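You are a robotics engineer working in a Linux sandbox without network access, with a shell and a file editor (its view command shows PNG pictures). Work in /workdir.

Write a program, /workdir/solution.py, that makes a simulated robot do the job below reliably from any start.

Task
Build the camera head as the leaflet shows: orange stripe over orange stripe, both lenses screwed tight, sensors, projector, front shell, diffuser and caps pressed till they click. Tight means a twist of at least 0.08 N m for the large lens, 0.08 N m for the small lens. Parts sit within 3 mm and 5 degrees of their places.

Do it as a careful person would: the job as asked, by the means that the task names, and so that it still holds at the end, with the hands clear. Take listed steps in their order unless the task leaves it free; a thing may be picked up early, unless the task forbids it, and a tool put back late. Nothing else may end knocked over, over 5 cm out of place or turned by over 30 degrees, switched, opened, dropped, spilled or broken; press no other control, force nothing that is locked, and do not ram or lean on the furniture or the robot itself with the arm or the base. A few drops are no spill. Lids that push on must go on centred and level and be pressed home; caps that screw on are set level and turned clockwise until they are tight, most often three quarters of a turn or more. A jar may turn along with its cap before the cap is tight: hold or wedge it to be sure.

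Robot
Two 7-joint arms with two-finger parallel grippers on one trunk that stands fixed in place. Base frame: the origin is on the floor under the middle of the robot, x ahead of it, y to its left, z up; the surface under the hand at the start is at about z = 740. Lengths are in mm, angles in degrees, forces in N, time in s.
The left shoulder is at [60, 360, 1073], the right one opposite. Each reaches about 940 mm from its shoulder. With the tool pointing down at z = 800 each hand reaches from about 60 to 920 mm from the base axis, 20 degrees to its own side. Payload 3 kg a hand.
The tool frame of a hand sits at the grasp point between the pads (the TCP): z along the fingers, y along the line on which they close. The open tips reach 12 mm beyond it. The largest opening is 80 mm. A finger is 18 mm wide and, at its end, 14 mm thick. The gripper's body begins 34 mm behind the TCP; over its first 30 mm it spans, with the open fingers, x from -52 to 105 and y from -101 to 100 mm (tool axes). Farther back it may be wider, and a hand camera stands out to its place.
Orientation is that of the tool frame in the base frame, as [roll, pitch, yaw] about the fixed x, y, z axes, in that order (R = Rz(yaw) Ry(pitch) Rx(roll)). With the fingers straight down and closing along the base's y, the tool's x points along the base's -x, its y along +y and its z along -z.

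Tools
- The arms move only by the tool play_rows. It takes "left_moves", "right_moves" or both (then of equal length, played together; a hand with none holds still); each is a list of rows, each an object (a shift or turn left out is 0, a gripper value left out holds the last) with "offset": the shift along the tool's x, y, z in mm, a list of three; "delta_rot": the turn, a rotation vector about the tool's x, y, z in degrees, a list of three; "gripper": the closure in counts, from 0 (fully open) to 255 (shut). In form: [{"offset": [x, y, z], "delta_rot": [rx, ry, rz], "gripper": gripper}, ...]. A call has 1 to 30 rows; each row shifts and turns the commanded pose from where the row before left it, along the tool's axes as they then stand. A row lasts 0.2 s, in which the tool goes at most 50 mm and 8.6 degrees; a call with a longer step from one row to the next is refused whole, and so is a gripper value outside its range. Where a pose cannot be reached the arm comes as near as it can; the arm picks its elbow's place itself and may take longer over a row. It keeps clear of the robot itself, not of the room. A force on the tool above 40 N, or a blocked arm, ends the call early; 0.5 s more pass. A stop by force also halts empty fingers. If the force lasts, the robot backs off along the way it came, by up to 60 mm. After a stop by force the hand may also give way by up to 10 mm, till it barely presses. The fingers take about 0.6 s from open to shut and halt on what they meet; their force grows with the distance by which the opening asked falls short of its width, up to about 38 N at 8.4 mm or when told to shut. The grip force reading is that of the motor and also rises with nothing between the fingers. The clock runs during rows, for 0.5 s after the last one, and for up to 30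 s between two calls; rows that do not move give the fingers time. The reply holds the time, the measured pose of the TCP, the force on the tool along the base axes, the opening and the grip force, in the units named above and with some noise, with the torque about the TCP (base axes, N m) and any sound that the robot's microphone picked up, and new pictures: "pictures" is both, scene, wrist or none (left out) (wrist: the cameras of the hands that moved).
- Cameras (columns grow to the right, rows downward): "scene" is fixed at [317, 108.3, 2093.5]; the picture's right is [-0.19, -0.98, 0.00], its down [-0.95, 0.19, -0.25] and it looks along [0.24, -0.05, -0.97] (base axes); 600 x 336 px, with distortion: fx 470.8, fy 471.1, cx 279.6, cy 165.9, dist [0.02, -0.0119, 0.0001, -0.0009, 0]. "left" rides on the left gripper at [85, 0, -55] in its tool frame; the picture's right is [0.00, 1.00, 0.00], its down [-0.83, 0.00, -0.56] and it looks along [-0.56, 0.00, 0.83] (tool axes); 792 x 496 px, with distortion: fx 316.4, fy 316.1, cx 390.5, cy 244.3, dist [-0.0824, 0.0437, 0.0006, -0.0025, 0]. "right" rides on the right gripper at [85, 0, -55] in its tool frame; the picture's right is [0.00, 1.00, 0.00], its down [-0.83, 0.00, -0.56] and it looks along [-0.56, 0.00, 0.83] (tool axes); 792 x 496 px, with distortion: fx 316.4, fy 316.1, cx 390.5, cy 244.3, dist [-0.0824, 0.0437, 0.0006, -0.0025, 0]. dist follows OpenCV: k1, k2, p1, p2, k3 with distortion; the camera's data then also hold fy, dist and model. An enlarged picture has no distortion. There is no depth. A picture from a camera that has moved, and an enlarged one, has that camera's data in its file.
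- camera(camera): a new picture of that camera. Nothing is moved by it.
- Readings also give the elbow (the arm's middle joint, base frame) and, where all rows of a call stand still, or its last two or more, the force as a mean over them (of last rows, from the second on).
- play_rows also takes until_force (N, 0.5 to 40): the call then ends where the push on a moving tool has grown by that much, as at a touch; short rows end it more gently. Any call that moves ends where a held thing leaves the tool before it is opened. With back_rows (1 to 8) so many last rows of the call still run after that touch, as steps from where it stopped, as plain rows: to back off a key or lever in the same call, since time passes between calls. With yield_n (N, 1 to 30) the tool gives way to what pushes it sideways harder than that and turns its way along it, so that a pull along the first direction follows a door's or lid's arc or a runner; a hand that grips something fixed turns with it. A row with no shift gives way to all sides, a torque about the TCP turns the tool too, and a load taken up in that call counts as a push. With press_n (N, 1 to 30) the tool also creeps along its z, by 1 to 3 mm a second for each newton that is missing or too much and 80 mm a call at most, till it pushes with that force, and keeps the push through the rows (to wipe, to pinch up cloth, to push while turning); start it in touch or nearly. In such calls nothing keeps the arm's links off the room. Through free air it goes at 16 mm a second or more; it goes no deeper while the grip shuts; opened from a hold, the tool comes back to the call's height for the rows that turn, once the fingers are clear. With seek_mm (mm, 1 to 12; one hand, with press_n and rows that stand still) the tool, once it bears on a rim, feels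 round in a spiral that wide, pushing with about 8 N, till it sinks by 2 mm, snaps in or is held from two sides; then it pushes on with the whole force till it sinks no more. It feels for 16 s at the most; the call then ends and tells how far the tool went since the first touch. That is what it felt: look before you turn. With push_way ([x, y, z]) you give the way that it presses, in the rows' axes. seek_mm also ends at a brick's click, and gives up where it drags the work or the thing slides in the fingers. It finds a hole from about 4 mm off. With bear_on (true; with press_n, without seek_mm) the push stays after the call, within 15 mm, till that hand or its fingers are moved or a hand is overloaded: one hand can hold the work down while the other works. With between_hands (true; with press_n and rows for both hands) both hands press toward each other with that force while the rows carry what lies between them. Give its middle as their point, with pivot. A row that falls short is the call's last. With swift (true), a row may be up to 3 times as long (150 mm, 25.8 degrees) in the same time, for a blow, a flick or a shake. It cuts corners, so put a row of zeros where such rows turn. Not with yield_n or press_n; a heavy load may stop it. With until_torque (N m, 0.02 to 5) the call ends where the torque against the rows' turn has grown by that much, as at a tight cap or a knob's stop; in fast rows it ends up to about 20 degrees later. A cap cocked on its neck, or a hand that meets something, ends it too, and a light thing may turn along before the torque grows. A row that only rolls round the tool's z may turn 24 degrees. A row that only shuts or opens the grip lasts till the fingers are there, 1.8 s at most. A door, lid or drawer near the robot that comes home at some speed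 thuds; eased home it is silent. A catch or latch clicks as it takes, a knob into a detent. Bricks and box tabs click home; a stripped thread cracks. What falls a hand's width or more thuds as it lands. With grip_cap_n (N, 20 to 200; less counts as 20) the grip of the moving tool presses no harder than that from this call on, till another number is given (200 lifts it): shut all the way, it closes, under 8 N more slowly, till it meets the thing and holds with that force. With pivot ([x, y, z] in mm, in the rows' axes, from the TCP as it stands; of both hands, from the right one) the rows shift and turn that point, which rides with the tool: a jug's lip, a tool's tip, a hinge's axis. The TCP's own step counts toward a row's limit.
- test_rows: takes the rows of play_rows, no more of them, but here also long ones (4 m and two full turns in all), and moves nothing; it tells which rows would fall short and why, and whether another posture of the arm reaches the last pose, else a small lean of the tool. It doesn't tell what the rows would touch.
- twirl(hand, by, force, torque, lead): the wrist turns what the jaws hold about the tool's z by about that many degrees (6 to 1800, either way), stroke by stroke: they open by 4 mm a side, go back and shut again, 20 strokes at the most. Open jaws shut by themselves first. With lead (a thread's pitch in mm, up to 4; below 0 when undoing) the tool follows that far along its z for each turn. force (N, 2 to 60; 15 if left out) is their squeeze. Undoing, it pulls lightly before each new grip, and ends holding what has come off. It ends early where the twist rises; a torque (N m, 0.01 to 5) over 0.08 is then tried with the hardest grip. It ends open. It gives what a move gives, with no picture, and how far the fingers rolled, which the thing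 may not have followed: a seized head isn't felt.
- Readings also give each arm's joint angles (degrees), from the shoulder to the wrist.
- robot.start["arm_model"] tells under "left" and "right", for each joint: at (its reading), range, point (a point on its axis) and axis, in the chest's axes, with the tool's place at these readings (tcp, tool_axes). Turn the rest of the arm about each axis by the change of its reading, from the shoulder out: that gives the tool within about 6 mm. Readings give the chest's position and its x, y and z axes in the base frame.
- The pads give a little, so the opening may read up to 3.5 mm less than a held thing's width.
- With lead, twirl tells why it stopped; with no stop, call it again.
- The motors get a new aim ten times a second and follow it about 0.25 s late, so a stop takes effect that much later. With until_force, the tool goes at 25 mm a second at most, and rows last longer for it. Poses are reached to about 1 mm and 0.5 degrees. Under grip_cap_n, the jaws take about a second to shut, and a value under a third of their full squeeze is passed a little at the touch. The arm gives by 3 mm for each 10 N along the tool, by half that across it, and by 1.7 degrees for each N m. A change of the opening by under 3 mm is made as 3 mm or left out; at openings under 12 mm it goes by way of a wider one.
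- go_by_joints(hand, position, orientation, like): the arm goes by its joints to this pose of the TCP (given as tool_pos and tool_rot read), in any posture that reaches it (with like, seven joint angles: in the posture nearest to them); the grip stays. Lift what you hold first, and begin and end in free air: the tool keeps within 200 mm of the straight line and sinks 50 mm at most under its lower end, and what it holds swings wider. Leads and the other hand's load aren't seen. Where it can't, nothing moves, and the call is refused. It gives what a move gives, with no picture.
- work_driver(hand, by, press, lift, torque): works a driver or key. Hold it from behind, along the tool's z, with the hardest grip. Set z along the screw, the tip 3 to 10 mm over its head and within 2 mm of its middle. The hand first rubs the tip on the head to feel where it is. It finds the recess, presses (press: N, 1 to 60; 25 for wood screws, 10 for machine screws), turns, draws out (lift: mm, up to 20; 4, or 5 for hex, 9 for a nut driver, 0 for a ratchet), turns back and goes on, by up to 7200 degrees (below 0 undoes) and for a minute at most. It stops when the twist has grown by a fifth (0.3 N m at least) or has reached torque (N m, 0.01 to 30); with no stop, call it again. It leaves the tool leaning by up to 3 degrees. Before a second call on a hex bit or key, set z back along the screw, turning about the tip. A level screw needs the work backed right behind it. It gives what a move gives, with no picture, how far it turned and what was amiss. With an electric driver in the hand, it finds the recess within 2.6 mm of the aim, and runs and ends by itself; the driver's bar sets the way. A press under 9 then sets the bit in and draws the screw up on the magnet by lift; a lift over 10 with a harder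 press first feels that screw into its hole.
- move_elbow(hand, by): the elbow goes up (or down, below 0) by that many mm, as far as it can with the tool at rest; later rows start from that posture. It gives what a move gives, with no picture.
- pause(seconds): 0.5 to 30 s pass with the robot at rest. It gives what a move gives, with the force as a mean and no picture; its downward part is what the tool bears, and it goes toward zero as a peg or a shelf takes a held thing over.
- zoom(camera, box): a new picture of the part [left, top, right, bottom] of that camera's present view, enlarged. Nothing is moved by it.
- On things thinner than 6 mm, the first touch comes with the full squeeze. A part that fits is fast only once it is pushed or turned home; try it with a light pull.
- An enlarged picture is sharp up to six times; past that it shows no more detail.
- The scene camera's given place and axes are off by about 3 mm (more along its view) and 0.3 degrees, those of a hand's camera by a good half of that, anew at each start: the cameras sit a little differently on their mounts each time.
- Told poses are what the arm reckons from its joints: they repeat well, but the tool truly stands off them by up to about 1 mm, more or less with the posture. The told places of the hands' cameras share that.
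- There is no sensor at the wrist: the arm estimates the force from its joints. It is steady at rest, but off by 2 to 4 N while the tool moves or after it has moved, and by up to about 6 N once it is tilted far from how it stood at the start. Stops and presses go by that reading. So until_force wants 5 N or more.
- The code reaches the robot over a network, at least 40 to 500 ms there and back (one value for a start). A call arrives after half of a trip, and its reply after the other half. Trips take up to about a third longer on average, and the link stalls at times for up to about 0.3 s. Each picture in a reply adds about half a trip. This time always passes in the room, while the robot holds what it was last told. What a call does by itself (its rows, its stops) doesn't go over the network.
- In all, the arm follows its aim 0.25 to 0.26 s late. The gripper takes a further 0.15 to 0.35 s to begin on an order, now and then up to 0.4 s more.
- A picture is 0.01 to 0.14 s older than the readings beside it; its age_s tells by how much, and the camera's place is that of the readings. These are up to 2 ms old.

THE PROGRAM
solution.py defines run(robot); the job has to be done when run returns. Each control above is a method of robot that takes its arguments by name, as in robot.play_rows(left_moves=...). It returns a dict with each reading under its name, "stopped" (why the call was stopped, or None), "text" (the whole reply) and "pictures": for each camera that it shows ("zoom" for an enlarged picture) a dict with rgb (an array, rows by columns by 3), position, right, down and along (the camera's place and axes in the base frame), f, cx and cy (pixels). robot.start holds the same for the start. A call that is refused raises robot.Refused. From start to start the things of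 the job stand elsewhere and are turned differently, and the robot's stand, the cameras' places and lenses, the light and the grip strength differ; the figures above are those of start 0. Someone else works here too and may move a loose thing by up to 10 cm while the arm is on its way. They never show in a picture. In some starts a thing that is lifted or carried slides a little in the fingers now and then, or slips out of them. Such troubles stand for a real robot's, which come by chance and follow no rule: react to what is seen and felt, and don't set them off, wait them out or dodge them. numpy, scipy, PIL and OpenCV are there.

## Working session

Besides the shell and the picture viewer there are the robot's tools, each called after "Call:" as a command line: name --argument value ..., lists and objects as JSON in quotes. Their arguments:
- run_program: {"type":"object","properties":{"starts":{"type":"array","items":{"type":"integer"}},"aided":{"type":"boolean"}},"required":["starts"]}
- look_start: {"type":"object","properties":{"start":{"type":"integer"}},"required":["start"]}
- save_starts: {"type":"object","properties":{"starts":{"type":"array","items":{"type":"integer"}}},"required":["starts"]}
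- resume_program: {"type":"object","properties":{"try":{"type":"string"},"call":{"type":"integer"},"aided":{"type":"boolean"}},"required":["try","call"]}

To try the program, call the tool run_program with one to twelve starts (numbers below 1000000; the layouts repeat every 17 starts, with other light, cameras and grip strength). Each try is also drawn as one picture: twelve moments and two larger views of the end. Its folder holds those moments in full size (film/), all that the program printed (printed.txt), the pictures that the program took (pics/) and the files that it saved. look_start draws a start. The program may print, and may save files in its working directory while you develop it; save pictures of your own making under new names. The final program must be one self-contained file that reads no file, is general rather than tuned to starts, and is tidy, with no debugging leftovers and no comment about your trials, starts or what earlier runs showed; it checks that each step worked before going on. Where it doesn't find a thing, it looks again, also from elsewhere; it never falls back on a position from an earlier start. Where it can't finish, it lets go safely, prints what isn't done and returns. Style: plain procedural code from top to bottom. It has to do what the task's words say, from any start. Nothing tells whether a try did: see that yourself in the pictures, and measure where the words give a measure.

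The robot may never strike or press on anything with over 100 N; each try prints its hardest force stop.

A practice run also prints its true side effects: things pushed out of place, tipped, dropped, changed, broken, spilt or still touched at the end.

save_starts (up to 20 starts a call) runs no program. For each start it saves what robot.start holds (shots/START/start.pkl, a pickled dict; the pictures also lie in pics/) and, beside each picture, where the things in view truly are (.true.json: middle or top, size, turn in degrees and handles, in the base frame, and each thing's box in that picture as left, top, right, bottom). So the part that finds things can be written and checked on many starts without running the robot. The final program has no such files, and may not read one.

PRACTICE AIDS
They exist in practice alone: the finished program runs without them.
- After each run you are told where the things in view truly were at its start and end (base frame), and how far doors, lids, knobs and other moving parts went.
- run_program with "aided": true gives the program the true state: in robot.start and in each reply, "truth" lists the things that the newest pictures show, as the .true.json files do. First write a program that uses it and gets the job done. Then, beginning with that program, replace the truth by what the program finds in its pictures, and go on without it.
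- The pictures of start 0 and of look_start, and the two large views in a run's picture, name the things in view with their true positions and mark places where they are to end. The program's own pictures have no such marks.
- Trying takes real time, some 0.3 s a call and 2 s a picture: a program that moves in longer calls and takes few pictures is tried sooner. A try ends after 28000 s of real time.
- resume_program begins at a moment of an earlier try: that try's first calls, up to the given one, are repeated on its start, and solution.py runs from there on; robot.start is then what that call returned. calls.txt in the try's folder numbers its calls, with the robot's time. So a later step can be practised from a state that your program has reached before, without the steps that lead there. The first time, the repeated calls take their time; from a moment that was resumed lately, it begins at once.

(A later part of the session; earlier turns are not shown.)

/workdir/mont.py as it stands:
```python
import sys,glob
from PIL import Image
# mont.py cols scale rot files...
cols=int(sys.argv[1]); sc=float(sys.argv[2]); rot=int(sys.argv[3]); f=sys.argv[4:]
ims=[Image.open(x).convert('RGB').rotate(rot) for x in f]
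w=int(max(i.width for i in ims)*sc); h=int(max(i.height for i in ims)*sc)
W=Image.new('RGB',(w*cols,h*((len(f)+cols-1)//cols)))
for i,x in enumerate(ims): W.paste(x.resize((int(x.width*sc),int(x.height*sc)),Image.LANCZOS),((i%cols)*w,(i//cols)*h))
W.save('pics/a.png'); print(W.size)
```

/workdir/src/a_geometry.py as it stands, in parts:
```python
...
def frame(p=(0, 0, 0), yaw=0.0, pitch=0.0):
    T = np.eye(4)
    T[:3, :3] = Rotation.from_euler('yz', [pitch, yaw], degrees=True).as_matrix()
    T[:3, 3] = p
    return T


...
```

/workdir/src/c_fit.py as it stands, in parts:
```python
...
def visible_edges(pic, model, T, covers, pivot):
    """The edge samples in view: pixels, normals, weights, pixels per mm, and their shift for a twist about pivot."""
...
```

```bash
cd /workdir; python3 mont.py 2 1.0 180 runs/010_start8/pics/180_zoom.png runs/010_start8/pics/189_zoom.png runs/010_start8/pics/191_zoom.png; cat tab.txt | cut -c1-400
```

```text
--- start 0
[551.0, 268.4, 1017.8] [597.1, -255.9, 1012.3] [ 317.   108.3 2093.5] [-0.0, -0.1, 1072.8]
camera back shell      [718.0, 29.0, 753.0] [172.0, 54.0, 27.0] -7.0 0 [740.0, 767.0] slr
copper heat block      [474.0, -2.0, 746.0] [30.0, 26.0, 12.0] 94.0 0 [740.0, 752.0] slr
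circuit board          [750.0, 194.0, 747.0] [125.0, 36.0, 15.0] 8.0 0 [740.0, 755.0] slr
end bumper             [541.0, -41.0, 762.0] [16.0, 50.0, 44.0] 106.0 0 [740.0, 784.0] slr
end bumper             [564.0, 168.0, 762.0] [16.0, 50.0, 44.0] -131.0 0 [740.0, 784.0] slr
depth sensor           [720.0, 133.0, 749.0] [24.0, 24.0, 18.0] -90.0 0 [740.0, 758.0] slr
dot projector          [791.0, 265.0, 749.0] [24.0, 24.0, 18.0] 62.0 0 [740.0, 758.0] slr
colour sensor          [661.0, 256.0, 749.0] [24.0, 24.0, 18.0] 67.0 0 [740.0, 758.0] slr
camera front shell     [584.0, -250.0, 758.0] [153.0, 54.0, 36.0] -91.0 0 [740.0, 776.0] slr
large lens             [632.0, -64.0, 758.0] [30.0, 30.0, 36.0] -105.0 0 [740.0, 776.0] slr
large lens cap         [795.0, -126.0, 746.0] [36.0, 36.0, 12.0] -75.0 0 [740.0, 752.0] slr
small lens             [734.0, -182.0, 752.0] [24.0, 24.0, 30.0] 104.0 90 [740.0, 764.0] slr
small lens cap         [791.0, -242.0, 746.0] [30.0, 30.0, 12.0] 155.0 0 [740.0, 752.0] slr
projector diffuser     [731.0, -232.0, 747.0] [18.0, 18.0, 15.0] -118.0 0 [740.0, 755.0] slr
--- start 1
[453.7, 278.4, 1076.7] [565.2, -233.3, 995.9] [-156.1 1161.3 1800.7] [0.0, -0.1, 1073.1]
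camera back shell      [610.0, 49.0, 753.0] [172.0, 54.0, 27.0] 5.0 0 [740.0, 767.0] slr
copper heat block      [649.0, 180.0, 746.0] [30.0, 26.0, 12.0] 25.0 0 [740.0, 752.0] slr
circuit board          [426.0, 288.0, 747.0] [125.0, 36.0, 15.0] -111.0 0 [740.0, 755.0] slr
end bumper             [732.0, 208.0, 762.0] [16.0, 50.0, 44.0] 143.0 0 [740.0, 784.0] slr
end bumper             [832.0, 350.0, 762.0] [16.0, 50.0, 44.0] 54.0 0 [740.0, 784.0] slr
depth sensor           [753.0, 56.0, 749.0] [24.0, 24.0, 18.0] 150.0 0 [740.0, 758.0] slr
dot projector          [671.0, 241.0, 749.0] [24.0, 24.0, 18.0] 38.0 0 [740.0, 758.0] slr
colour sensor          [627.0, 338.0, 749.0] [24.0, 24.0, 18.0] 142.0 0 [740.0, 758.0] slr
camera front shell     [523.0, -162.0, 758.0] [153.0, 54.0, 36.0] -82.0 0 [740.0, 776.0] slr
large lens             [730.0, -1.0, 758.0] [30.0, 30.0, 36.0] -91.0 0 [740.0, 776.0] slr
large lens cap         [653.0, -36.0, 746.0] [36.0, 36.0, 12.0] -98.0 0 [740.0, 752.0] slr
small lens             [683.0, -188.0, 755.0] [24.0, 24.0, 30.0] -65.0 0 [740.0, 770.0] slr
small lens cap         [750.0, -160.0, 746.0] [30.0, 30.0, 12.0] -99.0 0 [740.0, 752.0] slr
projector diffuser     [736.0, -227.0, 747.0] [18.0, 18.0, 15.0] -81.0 0 [740.0, 755.0] slr
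--- start 2
[612.2, 191.4, 1022.5] [452.4, -288.1, 1014.2] [ 393.4 -552.9 1583.6] [0.0, 0.2, 1073.1]
camera back shell      [696.0, -39.0, 753.0] [172.0, 54.0, 27.0] 88.0 0 [740.0, 767.0] slr
copper heat block      [874.0, 241.0, 746.0] [30.0, 26.0, 12.0] -64.0 0 [740.0, 752.0] slr
circuit board          [610.0, 172.0, 747.0] [125.0, 36.0, 15.0] 3.0 0 [740.0, 755.0] slr
end bumper             [766.0, -13.0, 762.0] [16.0, 50.0, 44.0] -37.0 0 [740.0, 784.0] slr
end bumper             [564.0, -51.0, 762.0] [16.0, 50.0, 44.0] 93.0 0 [740.0, 784.0] slr
depth sensor           [743.0, 183.0, 749.0] [24.0, 24.0, 18.0] -125.0 0 [740.0, 758.0] slr
dot projector          [727.0, 93.0, 749.0] [24.0, 24.0, 18.0] -117.0 0 [740.0, 758.0] slr
colour sensor          [766.0, 237.0, 749.0] [24.0, 24.0, 18.0] 111.0 0 [740.0, 758.0] slr
camera front shell     [496.0, -268.0, 758.0] [153.0, 54.0, 36.0] -82.0 0 [740.0, 776.0] slr
large lens             [610.0, -200.0, 758.0] [30.0, 30.0, 36.0] -62.0 0 [740.0, 776.0] slr
large lens cap         [740.0, -203.0, 746.0] [36.0, 36.0, 12.0] -112.0 0 [740.0, 752.0] slr
small lens             [679.0, -288.0, 755.0] [24.0, 24.0, 30.0] -51.0 0 [740.0, 770.0] slr
small lens cap         [797.0, -271.0, 746.0] [30.0, 30.0, 12.0] -110.0 0 [740.0, 752.0] slr
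projector diffuser     [818.0, -202.0, 747.0] [18.0, 18.0, 15.0] -120.0 0 [740.0, 755.0] slr
--- start 3
[479.6, 71.1, 994.2] [489.0, -370.1, 978.2] [ 230.6 -239.7 1730.2] [0.2, -0.2, 1072.9]
camera back shell      [541.0, -86.0, 753.0] [172.0, 54.0, 27.0] -12.0 0 [740.0, 767.0] slr
copper heat block      [734.0, -70.0, 746.0] [30.0, 26.0, 12.0] 154.0 0 [740.0, 752.0] slr
circuit board          [561.0, 58.0, 747.0] [125.0, 36.0, 15.0] 130.0 0 [740.0, 755.0] slr
end bumper             [505.0, -221.0, 762.0] [16.0, 50.0, 44.0] 72.0 0 [740.0, 784.0] slr
end bumper             [528.0, 181.0, 762.0] [16.0, 50.0, 44.0] 59.0 0 [740.0, 784.0] slr
depth sensor           [685.0, -8.0, 749.0] [24.0, 24.0, 18.0] -178.0 0 [740.0, 758.0] slr
dot projector          [698.0, 161.0, 749.0] [24.0, 24.0, 18.0] -119.0 0 [740.0, 758.0] slr
colour sensor          [754.0, 239.0, 749.0] [24.0, 24.0, 18.0] -20.0 0 [740.0, 758.0] slr
camera front shell     [505.0, -356.0, 758.0] [153.0, 54.0, 36.0] -63.0 0 [740.0, 776.0] slr
large lens             [582.0, -211.0, 758.0] [30.0, 30.0, 36.0] -102.0 0 [740.0, 776.0] slr
large lens cap         [744.0, -220.0, 746.0] [36.0, 36.0, 12.0] -57.0 0 [740.0, 752.0] slr
small lens             [683.0, -297.0, 755.0] [24.0, 24.0, 30.0] -107.0 0 [740.0, 770.0] slr
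small lens cap         [812.0, -336.0, 746.0] [30.0, 30.0, 12.0] 171.0 0 [740.0, 752.0] slr
projector diffuser     [743.0, -277.0, 747.0] [18.0, 18.0, 15.0] 78.0 0 [740.0, 755.0] slr
--- start 4
[408.7, 41.4, 1080.7] [463.4, -282.5, 1038.1] [ 380.4 -848.  1349.4] [0.2, -0.1, 1073.1]
camera back shell      [616.0, -166.0, 753.0] [172.0, 54.0, 27.0] -98.0 0 [740.0, 767.0] slr
copper heat block      [534.0, -159.0, 746.0] [30.0, 26.0, 12.0] -109.0 0 [740.0, 752.0] slr
circuit board          [504.0, 164.0, 747.0] [125.0, 36.0, 15.0] -171.0 0 [740.0, 755.0] slr
end bumper             [769.0, -200.0, 762.0] [16.0, 50.0, 44.0] -60.0 0 [740.0, 784.0] slr
end bumper             [650.0, 290.0, 762.0] [16.0, 50.0, 44.0] -120.0 0 [740.0, 784.0] slr
depth sensor           [792.0, 58.0, 749.0] [24.0, 24.0, 18.0] -83.0 0 [740.0, 758.0] slr
dot projector          [848.0, 95.0, 749.0] [24.0, 24.0, 18.0] 141.0 0 [740.0, 758.0] slr
colour sensor          [838.0, 193.0, 749.0] [24.0, 24.0, 18.0] -109.0 0 [740.0, 758.0] slr
camera front shell     [567.0, -442.0, 758.0] [153.0, 54.0, 36.0] -89.0 0 [740.0, 776.0] slr
large lens             [705.0, -212.0, 758.0] [30.0, 30.0, 36.0] -103.0 0 [740.0, 776.0] slr
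large lens cap         [767.0, -292.0, 746.0] [36.0, 36.0, 12.0] -89.0 0 [740.0, 752.0] slr
small lens             [544.0, -305.0, 755.0] [24.0, 24.0, 30.0] -108.0 0 [740.0, 770.0] slr
small lens cap         [626.0, -314.0, 746.0] [30.0, 30.0, 12.0] -64.0 0 [740.0, 752.0] slr
projector diffuser     [682.0, -279.0, 747.0] [18.0, 18.0, 15.0] -5.0 0 [740.0, 755.0] slr
--- start 5
[524.5, 207.4, 1059.6] [469.0, -250.7, 987.0] [ 366.8 -734.2 1398.8] [0.1, -0.0, 1072.9]
camera back shell      [635.0, -113.0, 753.0] [172.0, 54.0, 27.0] -102.0 0 [740.0, 767.0] slr
copper heat block      [696.0, 13.0, 746.0] [30.0, 26.0, 12.0] 97.0 0 [740.0, 752.0] slr
circuit board          [377.0, 101.0, 747.0] [125.0, 36.0, 15.0] -82.0 0 [740.0, 755.0] slr
end bumper             [634.0, 123.0, 762.0] [16.0, 50.0, 44.0] 90.0 0 [740.0, 784.0] slr
end bumper             [529.0, -110.0, 762.0] [16.0, 50.0, 44.0] -41.0 0 [740.0, 784.0] slr
depth sensor           [618.0, 57.0, 749.0] [24.0, 24.0, 18.0] 62.0 0 [740.0, 758.0] slr
dot projector          [620.0, 183.0, 749.0] [24.0, 24.0, 18.0] -108.0 0 [740.0, 758.0] slr
colour sensor          [754.0, 255.0, 749.0] [24.0, 24.0, 18.0] -54.0 0 [740.0, 758.0] slr
camera front shell     [509.0, -267.0, 758.0] [153.0, 54.0, 36.0] -78.0 0 [740.0, 776.0] slr
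large lens             [649.0, -246.0, 758.0] [30.0, 30.0, 36.0] -99.0 0 [740.0, 776.0] slr
large lens cap         [718.0, -254.0, 746.0] [36.0, 36.0, 12.0] 70.0 0 [740.0, 752.0] slr
small lens             [639.0, -328.0, 752.0] [24.0, 24.0, 30.0] -9.0 90 [740.0, 764.0] slr
small lens cap         [703.0, -309.0, 746.0] [30.0, 30.0, 12.0] -92.0 0 [740.0, 752.0] slr
projector diffuser     [681.0, -388.0, 747.0] [18.0, 18.0, 15.0] -119.0 0 [740.0, 755.0] slr
--- start 6
[648.7, 181.5, 1058.8] [625.5, -276.7, 1035.5] [ 206.9 -771.3 1112.2] [0.0, 0.2, 1073.2]
camera back shell      [680.0, -83.0, 753.0] [172.0, 54.0, 27.0] -93.0 0 [740.0, 767.0] slr
copper heat block      [718.0, 94.0, 746.0] [30.0, 26.0, 12.0] 114.0 0 [740.0, 752.0] slr
circuit board          [521.0, 11.0, 747.0] [125.0, 36.0, 15.0] -29.0 0 [740.0, 755.0] slr
end bumper             [600.0, 201.0, 762.0] [16.0, 50.0, 44.0] -166.0 0 [740.0, 784.0] slr
end bumper             [668.0, 244.0, 762.0] [16.0, 50.0, 44.0] 131.0 0 [740.0, 784.0] slr
depth sensor           [754.0, -29.0, 749.0] [24.0, 24.0, 18.0] -65.0 0 [740.0, 758.0] slr
dot projector          [769.0, 197.0, 749.0] [24.0, 24.0, 18.0] -51.0 0 [740.0, 758.0] slr
colour sensor          [743.0, 249.0, 749.0] [24.0, 24.0, 18.0] 6.0 0 [740.0, 758.0] slr
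camera front shell     [603.0, -297.0, 758.0] [153.0, 54.0, 36.0] -119.0 0 [740.0, 776.0] slr
large lens             [806.0, -106.0, 758.0] [30.0, 30.0, 36.0] -66.0 0 [740.0, 776.0] slr
large lens cap         [802.0, -222.0, 746.0] [36.0, 36.0, 12.0] 103.0 0 [740.0, 752.0] slr
small lens             [740.0, -225.0, 755.0] [24.0, 24.0, 30.0] -82.0 0 [740.0, 770.0] slr
small lens cap         [769.0, -292.0, 746.0] [30.0, 30.0, 12.0] -89.0 0 [740.0, 752.0] slr
projector diffuser     [704.0, -317.0, 747.0] [18.0, 18.0, 15.0] -78.0 0 [740.0, 755.0] slr
leaflet                [974.0, 20.0, 873.0] [420.0, 193.0, 265.0] -96.0 0 [740.0, 1005.0] slr
--- start 7
[526.1, 143.1, 1005.0] [562.6, -243.6, 1086.8] [  130.1 -1016.   1506. ] [-0.1, -0.0, 1073.1]
camera back shell      [609.0, -130.0, 753.0] [172.0, 54.0, 27.0] -66.0 0 [740.0, 767.0] slr
copper heat block      [666.0, 56.0, 746.0] [30.0, 26.0, 12.0] -99.0 0 [740.0, 752.0] slr
circuit board          [453.0, 214.0, 747.0] [125.0, 36.0, 15.0] 29.0 0 [740.0, 755.0] slr
end bumper             [668.0, 177.0, 762.0] [16.0, 50.0, 44.0] 4.0 0 [740.0, 784.0] slr
end bumper             [606.0, 325.0, 762.0] [16.0, 50.0, 44.0] -108.0 0 [740.0, 784.0] slr
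depth sensor           [763.0, -57.0, 749.0] [24.0, 24.0, 18.0] -11.0 0 [740.0, 758.0] slr
dot projector          [860.0, 82.0, 749.0] [24.0, 24.0, 18.0] 48.0 0 [740.0, 758.0] slr
colour sensor          [821.0, 235.0, 749.0] [24.0, 24.0, 18.0] -81.0 0 [740.0, 758.0] slr
camera front shell     [575.0, -341.0, 758.0] [153.0, 54.0, 36.0] -98.0 0 [740.0, 776.0] slr
large lens             [731.0, -199.0, 758.0] [30.0, 30.0, 36.0] -53.0 0 [740.0, 776.0] slr
large lens cap         [777.0, -116.0, 746.0] [36.0, 36.0, 12.0] -80.0 0 [740.0, 752.0] slr
small lens             [678.0, -301.0, 755.0] [24.0, 24.0, 30.0] -74.0 0 [740.0, 770.0] slr
small lens cap         [749.0, -259.0, 746.0] [30.0, 30.0, 12.0] -120.0 0 [740.0, 752.0] slr
projector diffuser     [743.0, -406.0, 747.0] [18.0, 18.0, 15.0] -17.0 0 [740.0, 755.0] slr
--- start 8
[516.1, 168.3, 998.0] [494.6, -188.4, 1080.9] [ 113.2 -792.1 1660.8] [0.0, -0.0, 1073.0]
camera back shell      [596.0, 39.0, 753.0] [172.0, 54.0, 27.0] 40.0 0 [740.0, 767.0] slr
copper heat block      [382.0, 126.0, 746.0] [30.0, 26.0, 12.0] -35.0 0 [740.0, 752.0] slr
circuit board          [576.0, 203.0, 747.0] [125.0, 36.0, 15.0] 41.0 0 [740.0, 755.0] slr
end bumper             [750.0, -97.0, 762.0] [16.0, 50.0, 44.0] -63.0 0 [740.0, 784.0] slr
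end bumper             [608.0, 312.0, 762.0] [16.0, 50.0, 44.0] -77.0 0 [740.0, 784.0] slr
depth sensor           [750.0, 54.0, 749.0] [24.0, 24.0, 18.0] -116.0 0 [740.0, 758.0] slr
dot projector          [692.0, 193.0, 749.0] [24.0, 24.0, 18.0] -56.0 0 [740.0, 758.0] slr
colour sensor          [729.0, 320.0, 749.0] [24.0, 24.0, 18.0] -105.0 0 [740.0, 758.0] slr
camera front shell     [475.0, -236.0, 758.0] [153.0, 54.0, 36.0] -71.0 0 [740.0, 776.0] slr
large lens             [587.0, -89.0, 758.0] [30.0, 30.0, 36.0] -100.0 0 [740.0, 776.0] slr
large lens cap         [694.0, -162.0, 746.0] [36.0, 36.0, 12.0] -90.0 0 [740.0, 752.0] slr
small lens             [645.0, -169.0, 755.0] [24.0, 24.0, 30.0] -99.0 0 [740.0, 770.0] slr
small lens cap         [714.0, -215.0, 746.0] [30.0, 30.0, 12.0] -158.0 0 [740.0, 752.0] slr
projector diffuser     [565.0, -261.0, 747.0] [18.0, 18.0, 15.0] -119.0 0 [740.0, 755.0] slr
--- start 9
[543.2, 214.1, 1081.6] [512.7, -155.8, 992.9] [ 347.3  704.  1449.5] [0.0, -0.1, 1073.2]
camera back shell      [619.0, -57.0, 753.0] [172.0, 54.0, 27.0] 83.0 0 [740.0, 767.0] slr
copper heat block      [698.0, 52.0, 746.0] [30.0, 26.0, 12.0] -152.0 0 [740.0, 752.0] slr
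circuit board          [643.0, 417.0, 747.0] [125.0, 36.0, 15.0] 12.0 0 [740.0, 755.0] slr
end bumper             [757.0, 352.0, 762.0] [16.0, 50.0, 44.0] -118.0 0 [740.0, 784.0] slr
end bumper             [591.0, 65.0, 762.0] [16.0, 50.0, 44.0] -81.0 0 [740.0, 784.0] slr
depth sensor           [703.0, 115.0, 749.0] [24.0, 24.0, 18.0] 129.0 0 [740.0, 758.0] slr
dot projector          [843.0, 236.0, 749.0] [24.0, 24.0, 18.0] -44.0 0 [740.0, 758.0] slr
colour sensor          [893.0, 366.0, 749.0] [24.0, 24.0, 18.0] -62.0 0 [740.0, 758.0] slr
camera front shell     [490.0, -180.0, 758.0] [153.0, 54.0, 36.0] -108.0 0 [740.0, 776.0] slr
large lens             [733.0, -39.0, 758.0] [30.0, 30.0, 36.0] -74.0 0 [740.0, 776.0] slr
large lens cap         [747.0, -113.0, 746.0] [36.0, 36.0, 12.0] 39.0 0 [740.0, 752.0] slr
small lens             [649.0, -216.0, 752.0] [24.0, 24.0, 30.0] 139.0 90 [740.0, 764.0] slr
small lens cap         [819.0, -131.0, 746.0] [30.0, 30.0, 12.0] -63.0 0 [740.0, 752.0] slr
projector diffuser     [623.0, -263.0, 747.0] [18.0, 18.0, 15.0] -127.0 0 [740.0, 755.0] slr
--- start 10
[650.2, 238.2, 1066.4] [650.3, -181.9, 1067.6] [ 204.5  725.7 1452.9] [-0.1, 0.0, 1072.9]
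camera back shell      [662.0, 61.0, 753.0] [172.0, 54.0, 27.0] -96.0 0 [740.0, 767.0] slr
copper heat block      [659.0, 473.0, 746.0] [30.0, 26.0, 12.0] 110.0 0 [740.0, 752.0] slr
circuit board          [477.0, 219.0, 747.0] [125.0, 36.0, 15.0] -28.0 0 [740.0, 755.0] slr
end bumper             [577.0, 142.0, 762.0] [16.0, 50.0, 44.0] 32.0 0 [740.0, 784.0] slr
end bumper             [426.0, 124.0, 762.0] [16.0, 50.0, 44.0] -128.0 0 [740.0, 784.0] slr
depth sensor           [738.0, 113.0, 749.0] [24.0, 24.0, 18.0] -164.0 0 [740.0, 758.0] slr
dot projector          [756.0, 224.0, 749.0] [24.0, 24.0, 18.0] 56.0 0 [740.0, 758.0] slr
colour sensor          [752.0, 368.0, 749.0] [24.0, 24.0, 18.0] -69.0 0 [740.0, 758.0] slr
camera front shell     [502.0, -102.0, 758.0] [153.0, 54.0, 36.0] -58.0 0 [740.0, 776.0] slr
large lens             [598.0, -115.0, 758.0] [30.0, 30.0, 36.0] -83.0 0 [740.0, 776.0] slr
large lens cap         [750.0, 15.0, 746.0] [36.0, 36.0, 12.0] -53.0 0 [740.0, 752.0] slr
small lens             [625.0, -63.0, 752.0] [24.0, 24.0, 30.0] 7.0 90 [740.0, 764.0] slr
small lens cap         [773.0, -205.0, 746.0] [30.0, 30.0, 12.0] -53.0 0 [740.0, 752.0] slr
projector diffuser     [596.0, -240.0, 747.0] [18.0, 18.0, 15.0] 164.0 0 [740.0, 755.0] slr
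leaflet                [927.0, -35.0, 873.0] [420.0, 193.0, 265.0] -87.0 0 [740.0, 1005.0] slr
--- start 11
[492.1, 195.2, 983.6] [544.7, -331.2, 1037.5] [ 446.9  -89.5 1781.7] [-0.0, 0.1, 1072.9]
camera back shell      [662.0, -123.0, 753.0] [172.0, 54.0, 27.0] -94.0 0 [740.0, 767.0] slr
copper heat block      [482.0, -176.0, 746.0] [30.0, 26.0, 12.0] 3.0 0 [740.0, 752.0] slr
circuit board          [787.0, -120.0, 747.0] [125.0, 36.0, 15.0] 115.0 0 [740.0, 755.0] slr
end bumper             [569.0, 140.0, 762.0] [16.0, 50.0, 44.0] -152.0 0 [740.0, 784.0] slr
end bumper             [482.0, -108.0, 762.0] [16.0, 50.0, 44.0] 30.0 0 [740.0, 784.0] slr
depth sensor           [734.0, 109.0, 749.0] [24.0, 24.0, 18.0] -23.0 0 [740.0, 758.0] slr
dot projector          [820.0, 165.0, 749.0] [24.0, 24.0, 18.0] -85.0 0 [740.0, 758.0] slr
colour sensor          [720.0, 251.0, 749.0] [24.0, 24.0, 18.0] -138.0 0 [740.0, 758.0] slr
camera front shell     [492.0, -331.0, 758.0] [153.0, 54.0, 36.0] -114.0 0 [740.0, 776.0] slr
large lens             [730.0, -235.0, 758.0] [30.0, 30.0, 36.0] -178.0 0 [740.0, 776.0] slr
large lens cap         [806.0, -226.0, 746.0] [36.0, 36.0, 12.0] -73.0 0 [740.0, 752.0] slr
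small lens             [583.0, -266.0, 755.0] [24.0, 24.0, 30.0] -91.0 0 [740.0, 770.0] slr
small lens cap         [819.0, -316.0, 746.0] [30.0, 30.0, 12.0] -121.0 0 [740.0, 752.0] slr
projector diffuser     [800.0, -393.0, 747.0] [18.0, 18.0, 15.0] -56.0 0 [740.0, 755.0] slr
--- start 12
[523.0, 104.7, 1074.5] [557.1, -387.3, 1065.8] [ 487.9  714.1 1192.7] [0.1, 0.0, 1073.0]
camera back shell      [665.0, -155.0, 753.0] [172.0, 54.0, 27.0] -106.0 0 [740.0, 767.0] slr
copper heat block      [553.0, 101.0, 746.0] [30.0, 26.0, 12.0] -7.0 0 [740.0, 752.0] slr
circuit board          [461.0, 185.0, 747.0] [125.0, 36.0, 15.0] 119.0 0 [740.0, 755.0] slr
end bumper             [544.0, -94.0, 762.0] [16.0, 50.0, 44.0] 8.0 0 [740.0, 784.0] slr
end bumper             [470.0, -77.0, 762.0] [16.0, 50.0, 44.0] 28.0 0 [740.0, 784.0] slr
depth sensor           [742.0, -23.0, 749.0] [24.0, 24.0, 18.0] -1.0 0 [740.0, 758.0] slr
dot projector          [615.0, 88.0, 749.0] [24.0, 24.0, 18.0] 158.0 0 [740.0, 758.0] slr
colour sensor          [756.0, 196.0, 749.0] [24.0, 24.0, 18.0] -21.0 0 [740.0, 758.0] slr
camera front shell     [598.0, -448.0, 758.0] [153.0, 54.0, 36.0] -92.0 0 [740.0, 776.0] slr
large lens             [546.0, -273.0, 758.0] [30.0, 30.0, 36.0] 35.0 0 [740.0, 776.0] slr
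large lens cap         [666.0, -290.0, 746.0] [36.0, 36.0, 12.0] 23.0 0 [740.0, 752.0] slr
small lens             [564.0, -339.0, 755.0] [24.0, 24.0, 30.0] -79.0 0 [740.0, 770.0] slr
small lens cap         [715.0, -378.0, 746.0] [30.0, 30.0, 12.0] 114.0 0 [740.0, 752.0] slr
projector diffuser     [656.0, -360.0, 747.0] [18.0, 18.0, 15.0] -66.0 0 [740.0, 755.0] slr
leaflet                [911.0, -239.0, 873.0] [420.0, 193.0, 265.0] -101.0 0 [740.0, 1005.0] slr
--- start 13
[406.5, 56.1, 1054.9] [488.4, -301.8, 1076.9] [ 504.1  517.  1552. ] [-0.2, -0.1, 1073.0]
camera back shell      [588.0, -137.0, 753.0] [172.0, 54.0, 27.0] -123.0 0 [740.0, 767.0] slr
copper heat block      [468.0, -113.0, 746.0] [30.0, 26.0, 12.0] 167.0 0 [740.0, 752.0] slr
circuit board          [659.0, 97.0, 747.0] [125.0, 36.0, 15.0] -54.0 0 [740.0, 755.0] slr
end bumper             [618.0, 214.0, 762.0] [16.0, 50.0, 44.0] 136.0 0 [740.0, 784.0] slr
end bumper             [519.0, 161.0, 762.0] [16.0, 50.0, 44.0] 44.0 0 [740.0, 784.0] slr
depth sensor           [751.0, -52.0, 749.0] [24.0, 24.0, 18.0] 88.0 0 [740.0, 758.0] slr
dot projector          [688.0, -7.0, 749.0] [24.0, 24.0, 18.0] 4.0 0 [740.0, 758.0] slr
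colour sensor          [833.0, 102.0, 749.0] [24.0, 24.0, 18.0] -47.0 0 [740.0, 758.0] slr
camera front shell     [488.0, -342.0, 758.0] [153.0, 54.0, 36.0] -91.0 0 [740.0, 776.0] slr
large lens             [716.0, -250.0, 758.0] [30.0, 30.0, 36.0] -91.0 0 [740.0, 776.0] slr
large lens cap         [684.0, -306.0, 746.0] [36.0, 36.0, 12.0] -97.0 0 [740.0, 752.0] slr
small lens             [625.0, -360.0, 755.0] [24.0, 24.0, 30.0] -79.0 0 [740.0, 770.0] slr
small lens cap         [754.0, -360.0, 746.0] [30.0, 30.0, 12.0] -104.0 0 [740.0, 752.0] slr
projector diffuser     [583.0, -342.0, 747.0] [18.0, 18.0, 15.0] -82.0 0 [740.0, 755.0] slr
--- start 14
[635.8, 179.9, 1020.5] [503.8, -292.4, 1061.4] [ 415.2  -40.4 1720.3] [-0.0, -0.1, 1072.9]
camera back shell      [655.0, -22.0, 753.0] [172.0, 54.0, 27.0] 84.0 0 [740.0, 767.0] slr
copper heat block      [616.0, 119.0, 746.0] [30.0, 26.0, 12.0] 60.0 0 [740.0, 752.0] slr
circuit board          [520.0, -196.0, 747.0] [125.0, 36.0, 15.0] 108.0 0 [740.0, 755.0] slr
end bumper             [691.0, -210.0, 762.0] [16.0, 50.0, 44.0] -166.0 0 [740.0, 784.0] slr
end bumper             [495.0, 24.0, 762.0] [16.0, 50.0, 44.0] -146.0 0 [740.0, 784.0] slr
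depth sensor           [760.0, 38.0, 749.0] [24.0, 24.0, 18.0] -65.0 0 [740.0, 758.0] slr
dot projector          [683.0, 110.0, 749.0] [24.0, 24.0, 18.0] -101.0 0 [740.0, 758.0] slr
colour sensor          [614.0, 201.0, 749.0] [24.0, 24.0, 18.0] 79.0 0 [740.0, 758.0] slr
camera front shell     [507.0, -375.0, 758.0] [153.0, 54.0, 36.0] -121.0 0 [740.0, 776.0] slr
large lens             [600.0, -191.0, 758.0] [30.0, 30.0, 36.0] -112.0 0 [740.0, 776.0] slr
large lens cap         [752.0, -217.0, 746.0] [36.0, 36.0, 12.0] -69.0 0 [740.0, 752.0] slr
small lens             [620.0, -262.0, 755.0] [24.0, 24.0, 30.0] -58.0 0 [740.0, 770.0] slr
small lens cap         [783.0, -349.0, 746.0] [30.0, 30.0, 12.0] -73.0 0 [740.0, 752.0] slr
projector diffuser     [599.0, -384.0, 747.0] [18.0, 18.0, 15.0] 54.0 0 [740.0, 755.0] slr
leaflet                [926.0, -44.0, 873.0] [420.0, 193.0, 265.0] -96.0 0 [740.0, 1005.0] slr
--- start 15
[565.3, 207.2, 1039.6] [563.6, -214.5, 1043.6] [ 193.2 -940.4 1512.5] [-0.1, 0.0, 1072.8]
camera back shell      [593.0, -28.0, 753.0] [172.0, 54.0, 27.0] -86.0 0 [740.0, 767.0] slr
copper heat block      [422.0, 153.0, 746.0] [30.0, 26.0, 12.0] -37.0 0 [740.0, 752.0] slr
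circuit board          [597.0, 364.0, 747.0] [125.0, 36.0, 15.0] 3.0 0 [740.0, 755.0] slr
end bumper             [595.0, 132.0, 762.0] [16.0, 50.0, 44.0] 133.0 0 [740.0, 784.0] slr
end bumper             [730.0, 4.0, 762.0] [16.0, 50.0, 44.0] -156.0 0 [740.0, 784.0] slr
depth sensor           [695.0, 88.0, 749.0] [24.0, 24.0, 18.0] -61.0 0 [740.0, 758.0] slr
dot projector          [621.0, 206.0, 749.0] [24.0, 24.0, 18.0] -22.0 0 [740.0, 758.0] slr
colour sensor          [725.0, 148.0, 749.0] [24.0, 24.0, 18.0] -65.0 0 [740.0, 758.0] slr
camera front shell     [540.0, -258.0, 758.0] [153.0, 54.0, 36.0] -85.0 0 [740.0, 776.0] slr
large lens             [749.0, -100.0, 758.0] [30.0, 30.0, 36.0] -53.0 0 [740.0, 776.0] slr
large lens cap         [663.0, -161.0, 746.0] [36.0, 36.0, 12.0] -29.0 0 [740.0, 752.0] slr
small lens             [690.0, -289.0, 755.0] [24.0, 24.0, 30.0] -101.0 0 [740.0, 770.0] slr
small lens cap         [777.0, -198.0, 746.0] [30.0, 30.0, 12.0] 30.0 0 [740.0, 752.0] slr
projector diffuser     [643.0, -286.0, 747.0] [18.0, 18.0, 15.0] -108.0 0 [740.0, 755.0] slr
--- start 16
[504.3, 230.9, 980.1] [603.0, -278.3, 1082.5] [ -47.4 -801.4 1495.8] [-0.1, 0.0, 1072.9]
camera back shell      [686.0, -34.0, 753.0] [172.0, 54.0, 27.0] -179.0 0 [740.0, 767.0] slr
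copper heat block      [602.0, 314.0, 746.0] [30.0, 26.0, 12.0] -161.0 0 [740.0, 752.0] slr
circuit board          [584.0, 122.0, 747.0] [125.0, 36.0, 15.0] -23.0 0 [740.0, 755.0] slr
end bumper             [664.0, 238.0, 762.0] [16.0, 50.0, 44.0] -114.0 0 [740.0, 784.0] slr
end bumper             [661.0, 309.0, 762.0] [16.0, 50.0, 44.0] 167.0 0 [740.0, 784.0] slr
depth sensor           [779.0, 116.0, 749.0] [24.0, 24.0, 18.0] -62.0 0 [740.0, 758.0] slr
dot projector          [831.0, 145.0, 749.0] [24.0, 24.0, 18.0] -109.0 0 [740.0, 758.0] slr
colour sensor          [749.0, 365.0, 749.0] [24.0, 24.0, 18.0] -98.0 0 [740.0, 758.0] slr
camera front shell     [492.0, -162.0, 758.0] [153.0, 54.0, 36.0] -123.0 0 [740.0, 776.0] slr
large lens             [658.0, -104.0, 758.0] [30.0, 30.0, 36.0] -93.0 0 [740.0, 776.0] slr
large lens cap         [765.0, -152.0, 746.0] [36.0, 36.0, 12.0] -13.0 0 [740.0, 752.0] slr
small lens             [665.0, -245.0, 755.0] [24.0, 24.0, 30.0] -53.0 0 [740.0, 770.0] slr
small lens cap         [763.0, -252.0, 746.0] [30.0, 30.0, 12.0] -80.0 0 [740.0, 752.0] slr
projector diffuser     [688.0, -341.0, 747.0] [18.0, 18.0, 15.0] -75.0 0 [740.0, 755.0] slrTraceback (most recent call last):
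  File "/workdir/mont.py", line 5, in <module>
    ims=[Image.open(x).convert('RGB').rotate(rot) for x in f]
         ~~~~~~~~~~^^^
    fp = builtins.open(filename, "rb")
FileNotFoundError: [Errno 2] No such file or directory: 'runs/010_start8/pics/180_zoom.png'
```

```bash
cd /workdir; ls runs/010_start8/pics/*.png | wc -l; python3 mont.py 2 1.0 180 runs/010_start8/pics/{178,189,191,209}_zoom.png
```

```text
72
(1584, 996)
```

View /workdir/pics/a.png

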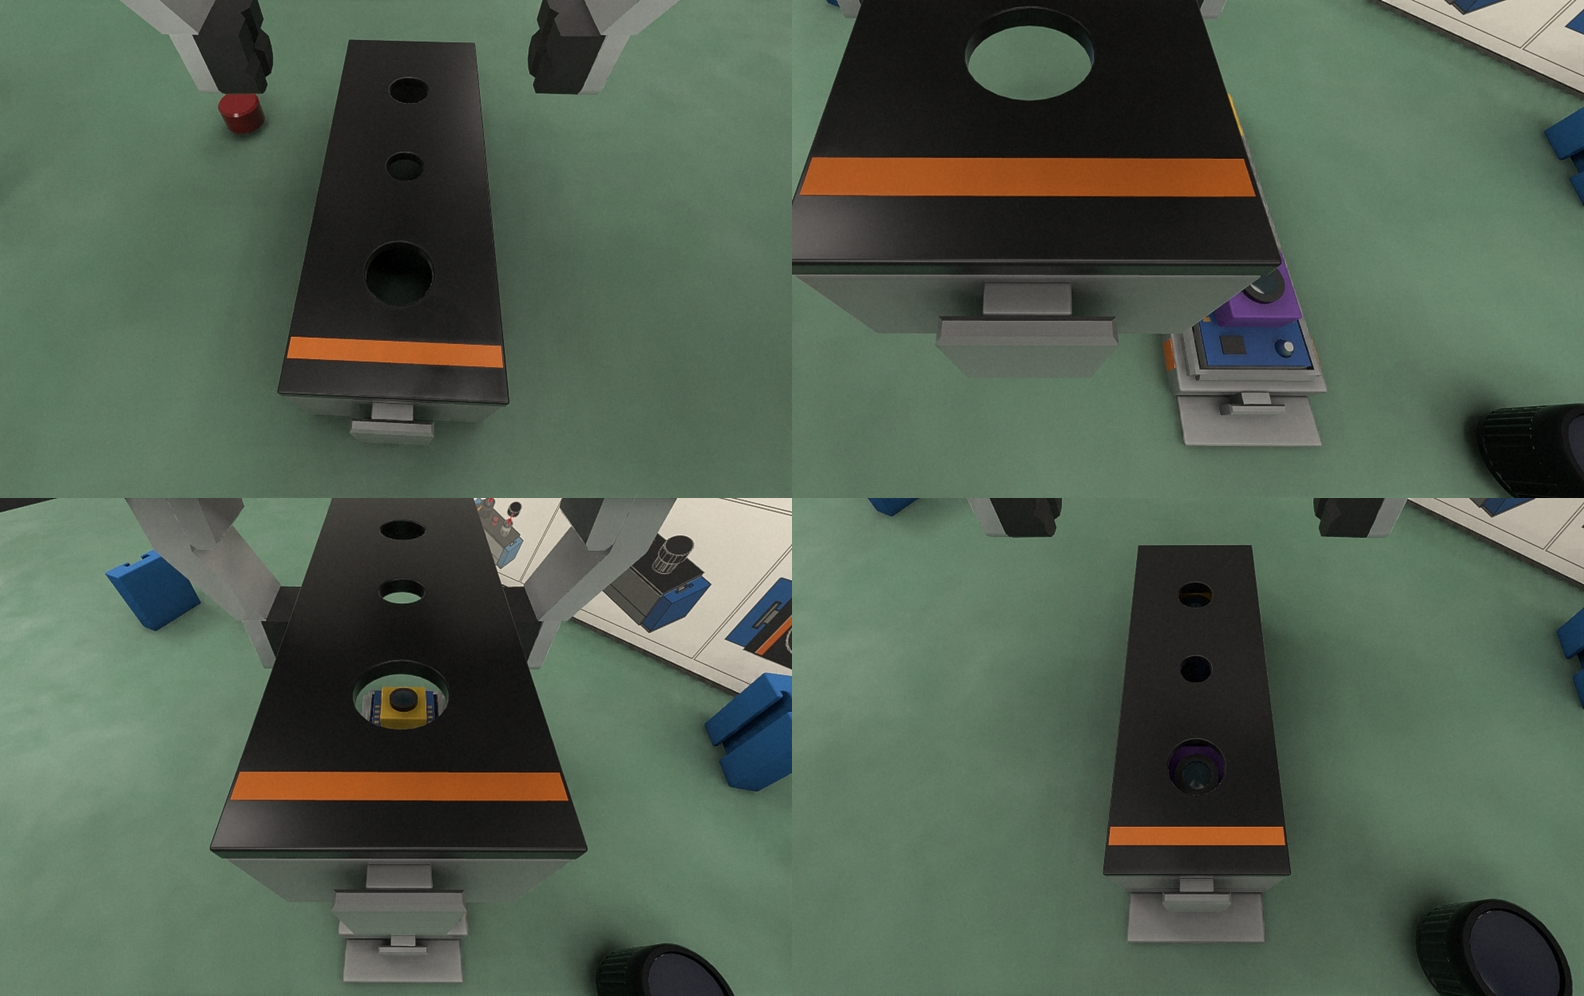

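```bash
cd /workdir; python3 mont.py 2 1.0 180 runs/010_start8/pics/{212,222,224,242,246,258}_zoom.png; sed -n 170,215p runs/010_start8/calls.txt | cut -c1-200
```

```text
(1584, 1494)
170 222.8 s play_rows
171 224.6 s play_rows
172 226.4 s play_rows
173 227.4 s play_rows
174 229.2 s play_rows
175 230.7 s play_rows
176 231.5 s play_rows
177 231.6 s zoom
178 231.9 s zoom
179 234.7 s play_rows
180 234.8 s zoom
181 236.1 s play_rows
182 237.3 s play_rows
183 238.6 s play_rows
184 240.0 s play_rows
185 241.4 s play_rows
186 243.1 s play_rows
187 244.1 s play_rows
188 247.1 s play_rows
189 247.2 s zoom
190 248.2 s play_rows
191 248.3 s zoom
192 249.6 s play_rows
193 250.7 s play_rows
194 252.1 s play_rows
195 253.5 s play_rows
196 254.9 s play_rows
197 256.4 s play_rows
198 258.2 s play_rows
199 260.0 s play_rows
200 261.7 s play_rows
201 263.5 s play_rows
202 265.3 s play_rows
203 266.3 s play_rows
204 268.1 s play_rows
205 269.5 s play_rows
206 270.2 s play_rows
207 270.3 s zoom
208 270.6 s zoom
209 273.4 s play_rows
210 276.0 s play_rows
211 276.1 s zoom
212 277.5 s play_rows
213 278.6 s play_rows
214 280.0 s play_rows
215 281.4 s play_rows
```

View /workdir/pics/a.png

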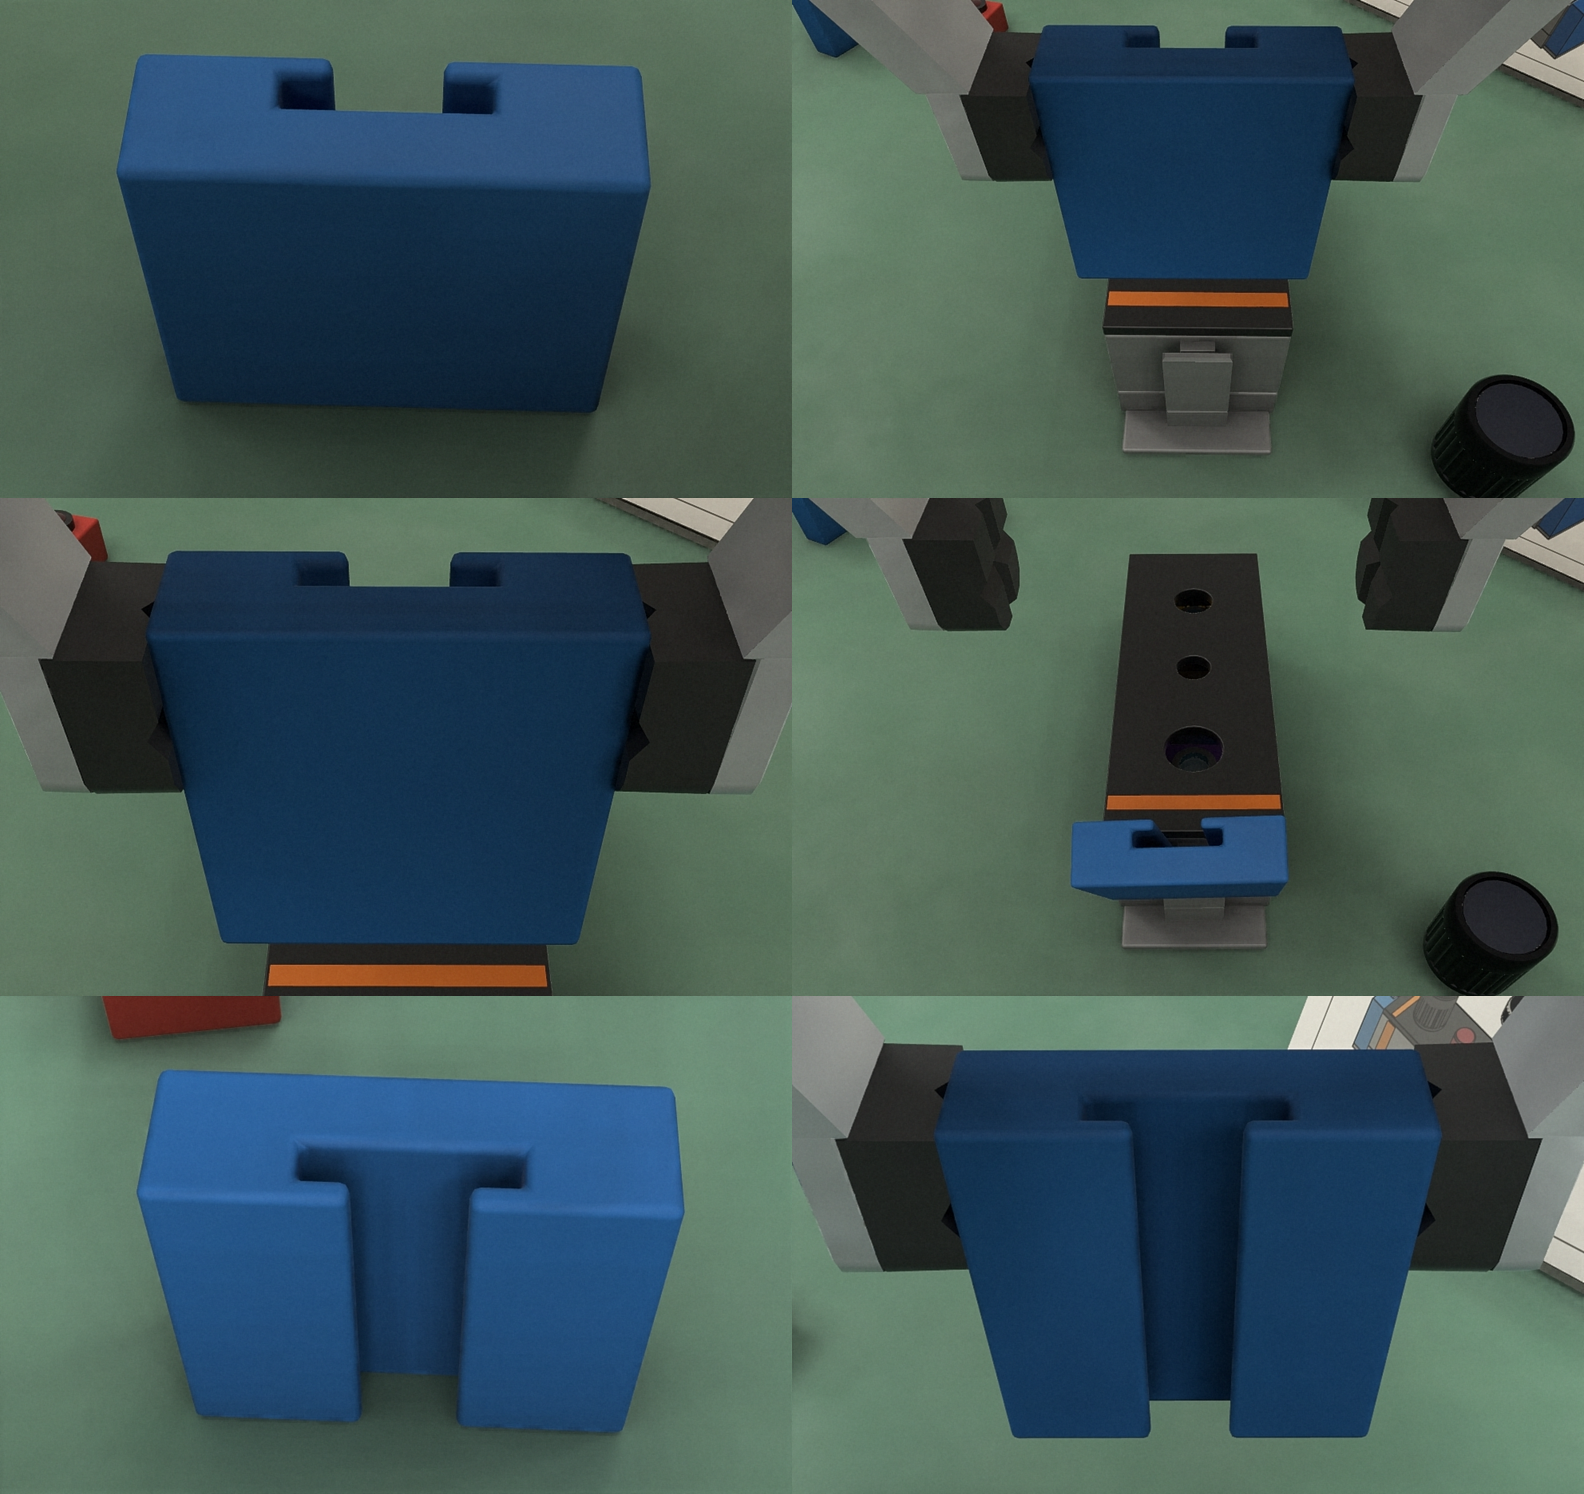

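```bash
cd /workdir; cat runs/010_start8/pics/189_zoom.json; cat off.py | head -60; cat > dev.py <<'EOF'
# offline helpers on top of src a..c
import json,cv2,numpy as np
from PIL import Image
for f in ('a_geometry','b_models','c_fit'): exec(open(f'/workdir/src/{f}.py').read())
def load(path):
    j=json.load(open(path+'.json')); rgb=np.array(Image.open(path+'.png').convert('RGB'))
    T=frame(j['position']); T[:3,:3]=Rotation.from_matrix(np.stack([j['right'],j['down'],j['along']],1)).as_matrix()
    tone=cv2.GaussianBlur(np.sqrt(rgb.astype(np.float32)+8)*20,(0,0),0.9)
    return dict(rgb=rgb,tone=tone,f=j['f'],cx=j['cx'],cy=j['cy'],T=T)
def overlay(pic,model,T,covers=(),sc=2,gain=1.0):
    im=cv2.resize(np.clip(pic['rgb']*gain,0,255).astype(np.uint8),None,fx=sc,fy=sc,interpolation=cv2.INTER_CUBIC)
    uv=visible_edges(pic,model,T,list(covers),T)[0]
    for u,v in uv: cv2.circle(im,(int((u+.5)*sc*16-8),int((v+.5)*sc*16-8)),20,(255,255,0),-1,cv2.LINE_AA,4)
    return im
EOF
```

```text
{"position": [480.8, 46.0, 933.7], "right": [-0.6381, 0.7699, -0.0041], "down": [0.6365, 0.5305, 0.5597], "along": [0.4332, 0.3546, -0.8286], "f": 435.0, "cx": 548.5, "cy": 351.3, "age_s": 0.044}from core import *
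import pickle,glob
from PIL import Image
A=np.arctan2(85,125)
MOUNT=np.eye(4); MOUNT[:3,0]=Y; MOUNT[:3,1]=[-np.cos(A),0,-np.sin(A)]; MOUNT[:3,2]=[-np.sin(A),0,np.cos(A)]; MOUNT[:3,3]=[85,0,-55]
def load(pat):
    out=[]
    for f in sorted(glob.glob(pat)):
        d=pickle.load(open(f,'rb')); p=dict(d['pic'])
        T=np.eye(4); T[:3,:3]=Rotation.from_matrix(np.stack([p['right'],p['down'],p['along']],1)).as_matrix(); T[:3,3]=p['position']
        p['tool']=T@inv(MOUNT); p['T']=T; p['tone']=tone_of(p['rgb']); p['hand']=d['hand']; p['tag']=d['tag']; p['d']=d
        out.append(p)
    for h in ('left','right'):
        L=[p for p in out if p['hand']==h]
        if not L: continue
        D=[]
        for p in L:
            Tt=np.eye(4); Tt[:3,3],Tt[:3,:3]=p['d']['tool']; D.append(untwist(inv(Tt)@p['tool']))
        D=twist(np.median(D,0))
        for p in L: p['tool']=p['tool']@inv(D)
    return out
def cam(p,h):
    return frame(MOUNT[:3,3])@twist(np.array([p[h+k] for k in 'xyzabc']))@frame(-MOUNT[:3,3])@MOUNT
def bundle(views,build,P0,prior,sig=(1.5,1,.7,.5,.35,.3,.3,.3)):
    names=list(P0); x=np.array([P0[k] for k in names],float); x0=x.copy()
    pr=np.array([prior.get(k,prior.get(k.rstrip('0123456789'),3.)) for k in names])
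    def state(x,i):
        pic,model,T,others=build(dict(zip(names,x)),i,views[i]); return pic,model,T,others
    for s in sig:
        H=np.diag(1/pr**2); g=(x0-x)/pr**2; res=[]
        for i in range(len(views)):
            pic,model,T,others=state(x,i)
            keep,P,uv,n,w,sc=visible_edges(pic,model,T,others)
            e,q=nearest_edges(edge_profiles(pic,uv[keep],n[keep],int(3*s*sc[keep].mean())+3),s*sc[keep])
            e=e/sc[keep]; wt=w[keep]*q/(1+(e/(0.5*s))**2)/0.3**2
            J=[]
            for k in range(len(x)):
                xx=x.copy(); xx[k]+=1e-3; p2,m2,T2,_=state(xx,i)
                P2=contour(m2,apply(inv(T2),p2['T'][:3,3]))[0]
                J.append(((project(p2,apply(T2,P2))-uv)*n).sum(1)[keep]/sc[keep]/1e-3)
            J=np.clip(np.array(J).T,-5,5); H+=J.T@(J*wt[:,None]); g+=J.T@(wt*e); res.append((np.abs(e)<.25).mean())
            views[i]['dbg']=(uv[keep],n[keep],e,sc[keep],w[keep])
        x+=np.linalg.solve(H,g)
    sd=np.sqrt(np.diag(inv(H)))
    print('inl',np.round(res,2)); print(' '.join(f'{k}={v:.2f}'+(f'(±{e:.1f})' if e>.15 else '') for k,v,e in zip(names,x,sd) if k[2:3]!='_'))
    return dict(zip(names,x))
def draw(views,cols=2,sc=1):
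    ims=[]
    for v in views:
        im=np.ascontiguousarray((np.sqrt(v['rgb']/255.)*255).astype(np.uint8)); uv,n,e,s,w=v['dbg']
        for p,ee,ww in zip(uv,e,w): cv2.circle(im,tuple((p*16).astype(int)),20,(0,255,0) if abs(ee)<.25 else (255,0,0),-1,cv2.LINE_AA,4)
        ims.append(cv2.resize(cv2.resize(im[::-1,::-1],(792,498)),None,fx=sc,fy=sc,interpolation=cv2.INTER_AREA))
    while len(ims)%cols: ims.append(0*ims[0])
    Image.fromarray(np.vstack([np.hstack(ims[i:i+cols]) for i in range(0,len(ims),cols)])).save('pics/a.png')
def pads(gap,w=9,zt=-6.5,zb=12,yt=9,yn=9,wn=None):
    E=[]
    for s in (-1,1):
        g=gap/2
        E+=[line((-w,s*(g+1.5),zt),(-w,s*(g+yt-.5),zt),-X,-Z,n=14),line((w,s*(g+1.5),zb),(w,s*(g+yn+2),zb),X,Z,n=14),
            line((-w,s*(g+yt),zt),(w,s*(g+yt),zt),-Z,-Z,n=14),line((w,s*(g+yn),zt),(w,s*(g+yn),zb),X,X,n=14),line((w,s*(g+1.5),zt),(w,s*(g+yt),zt),X,-Z,n=6)]
```

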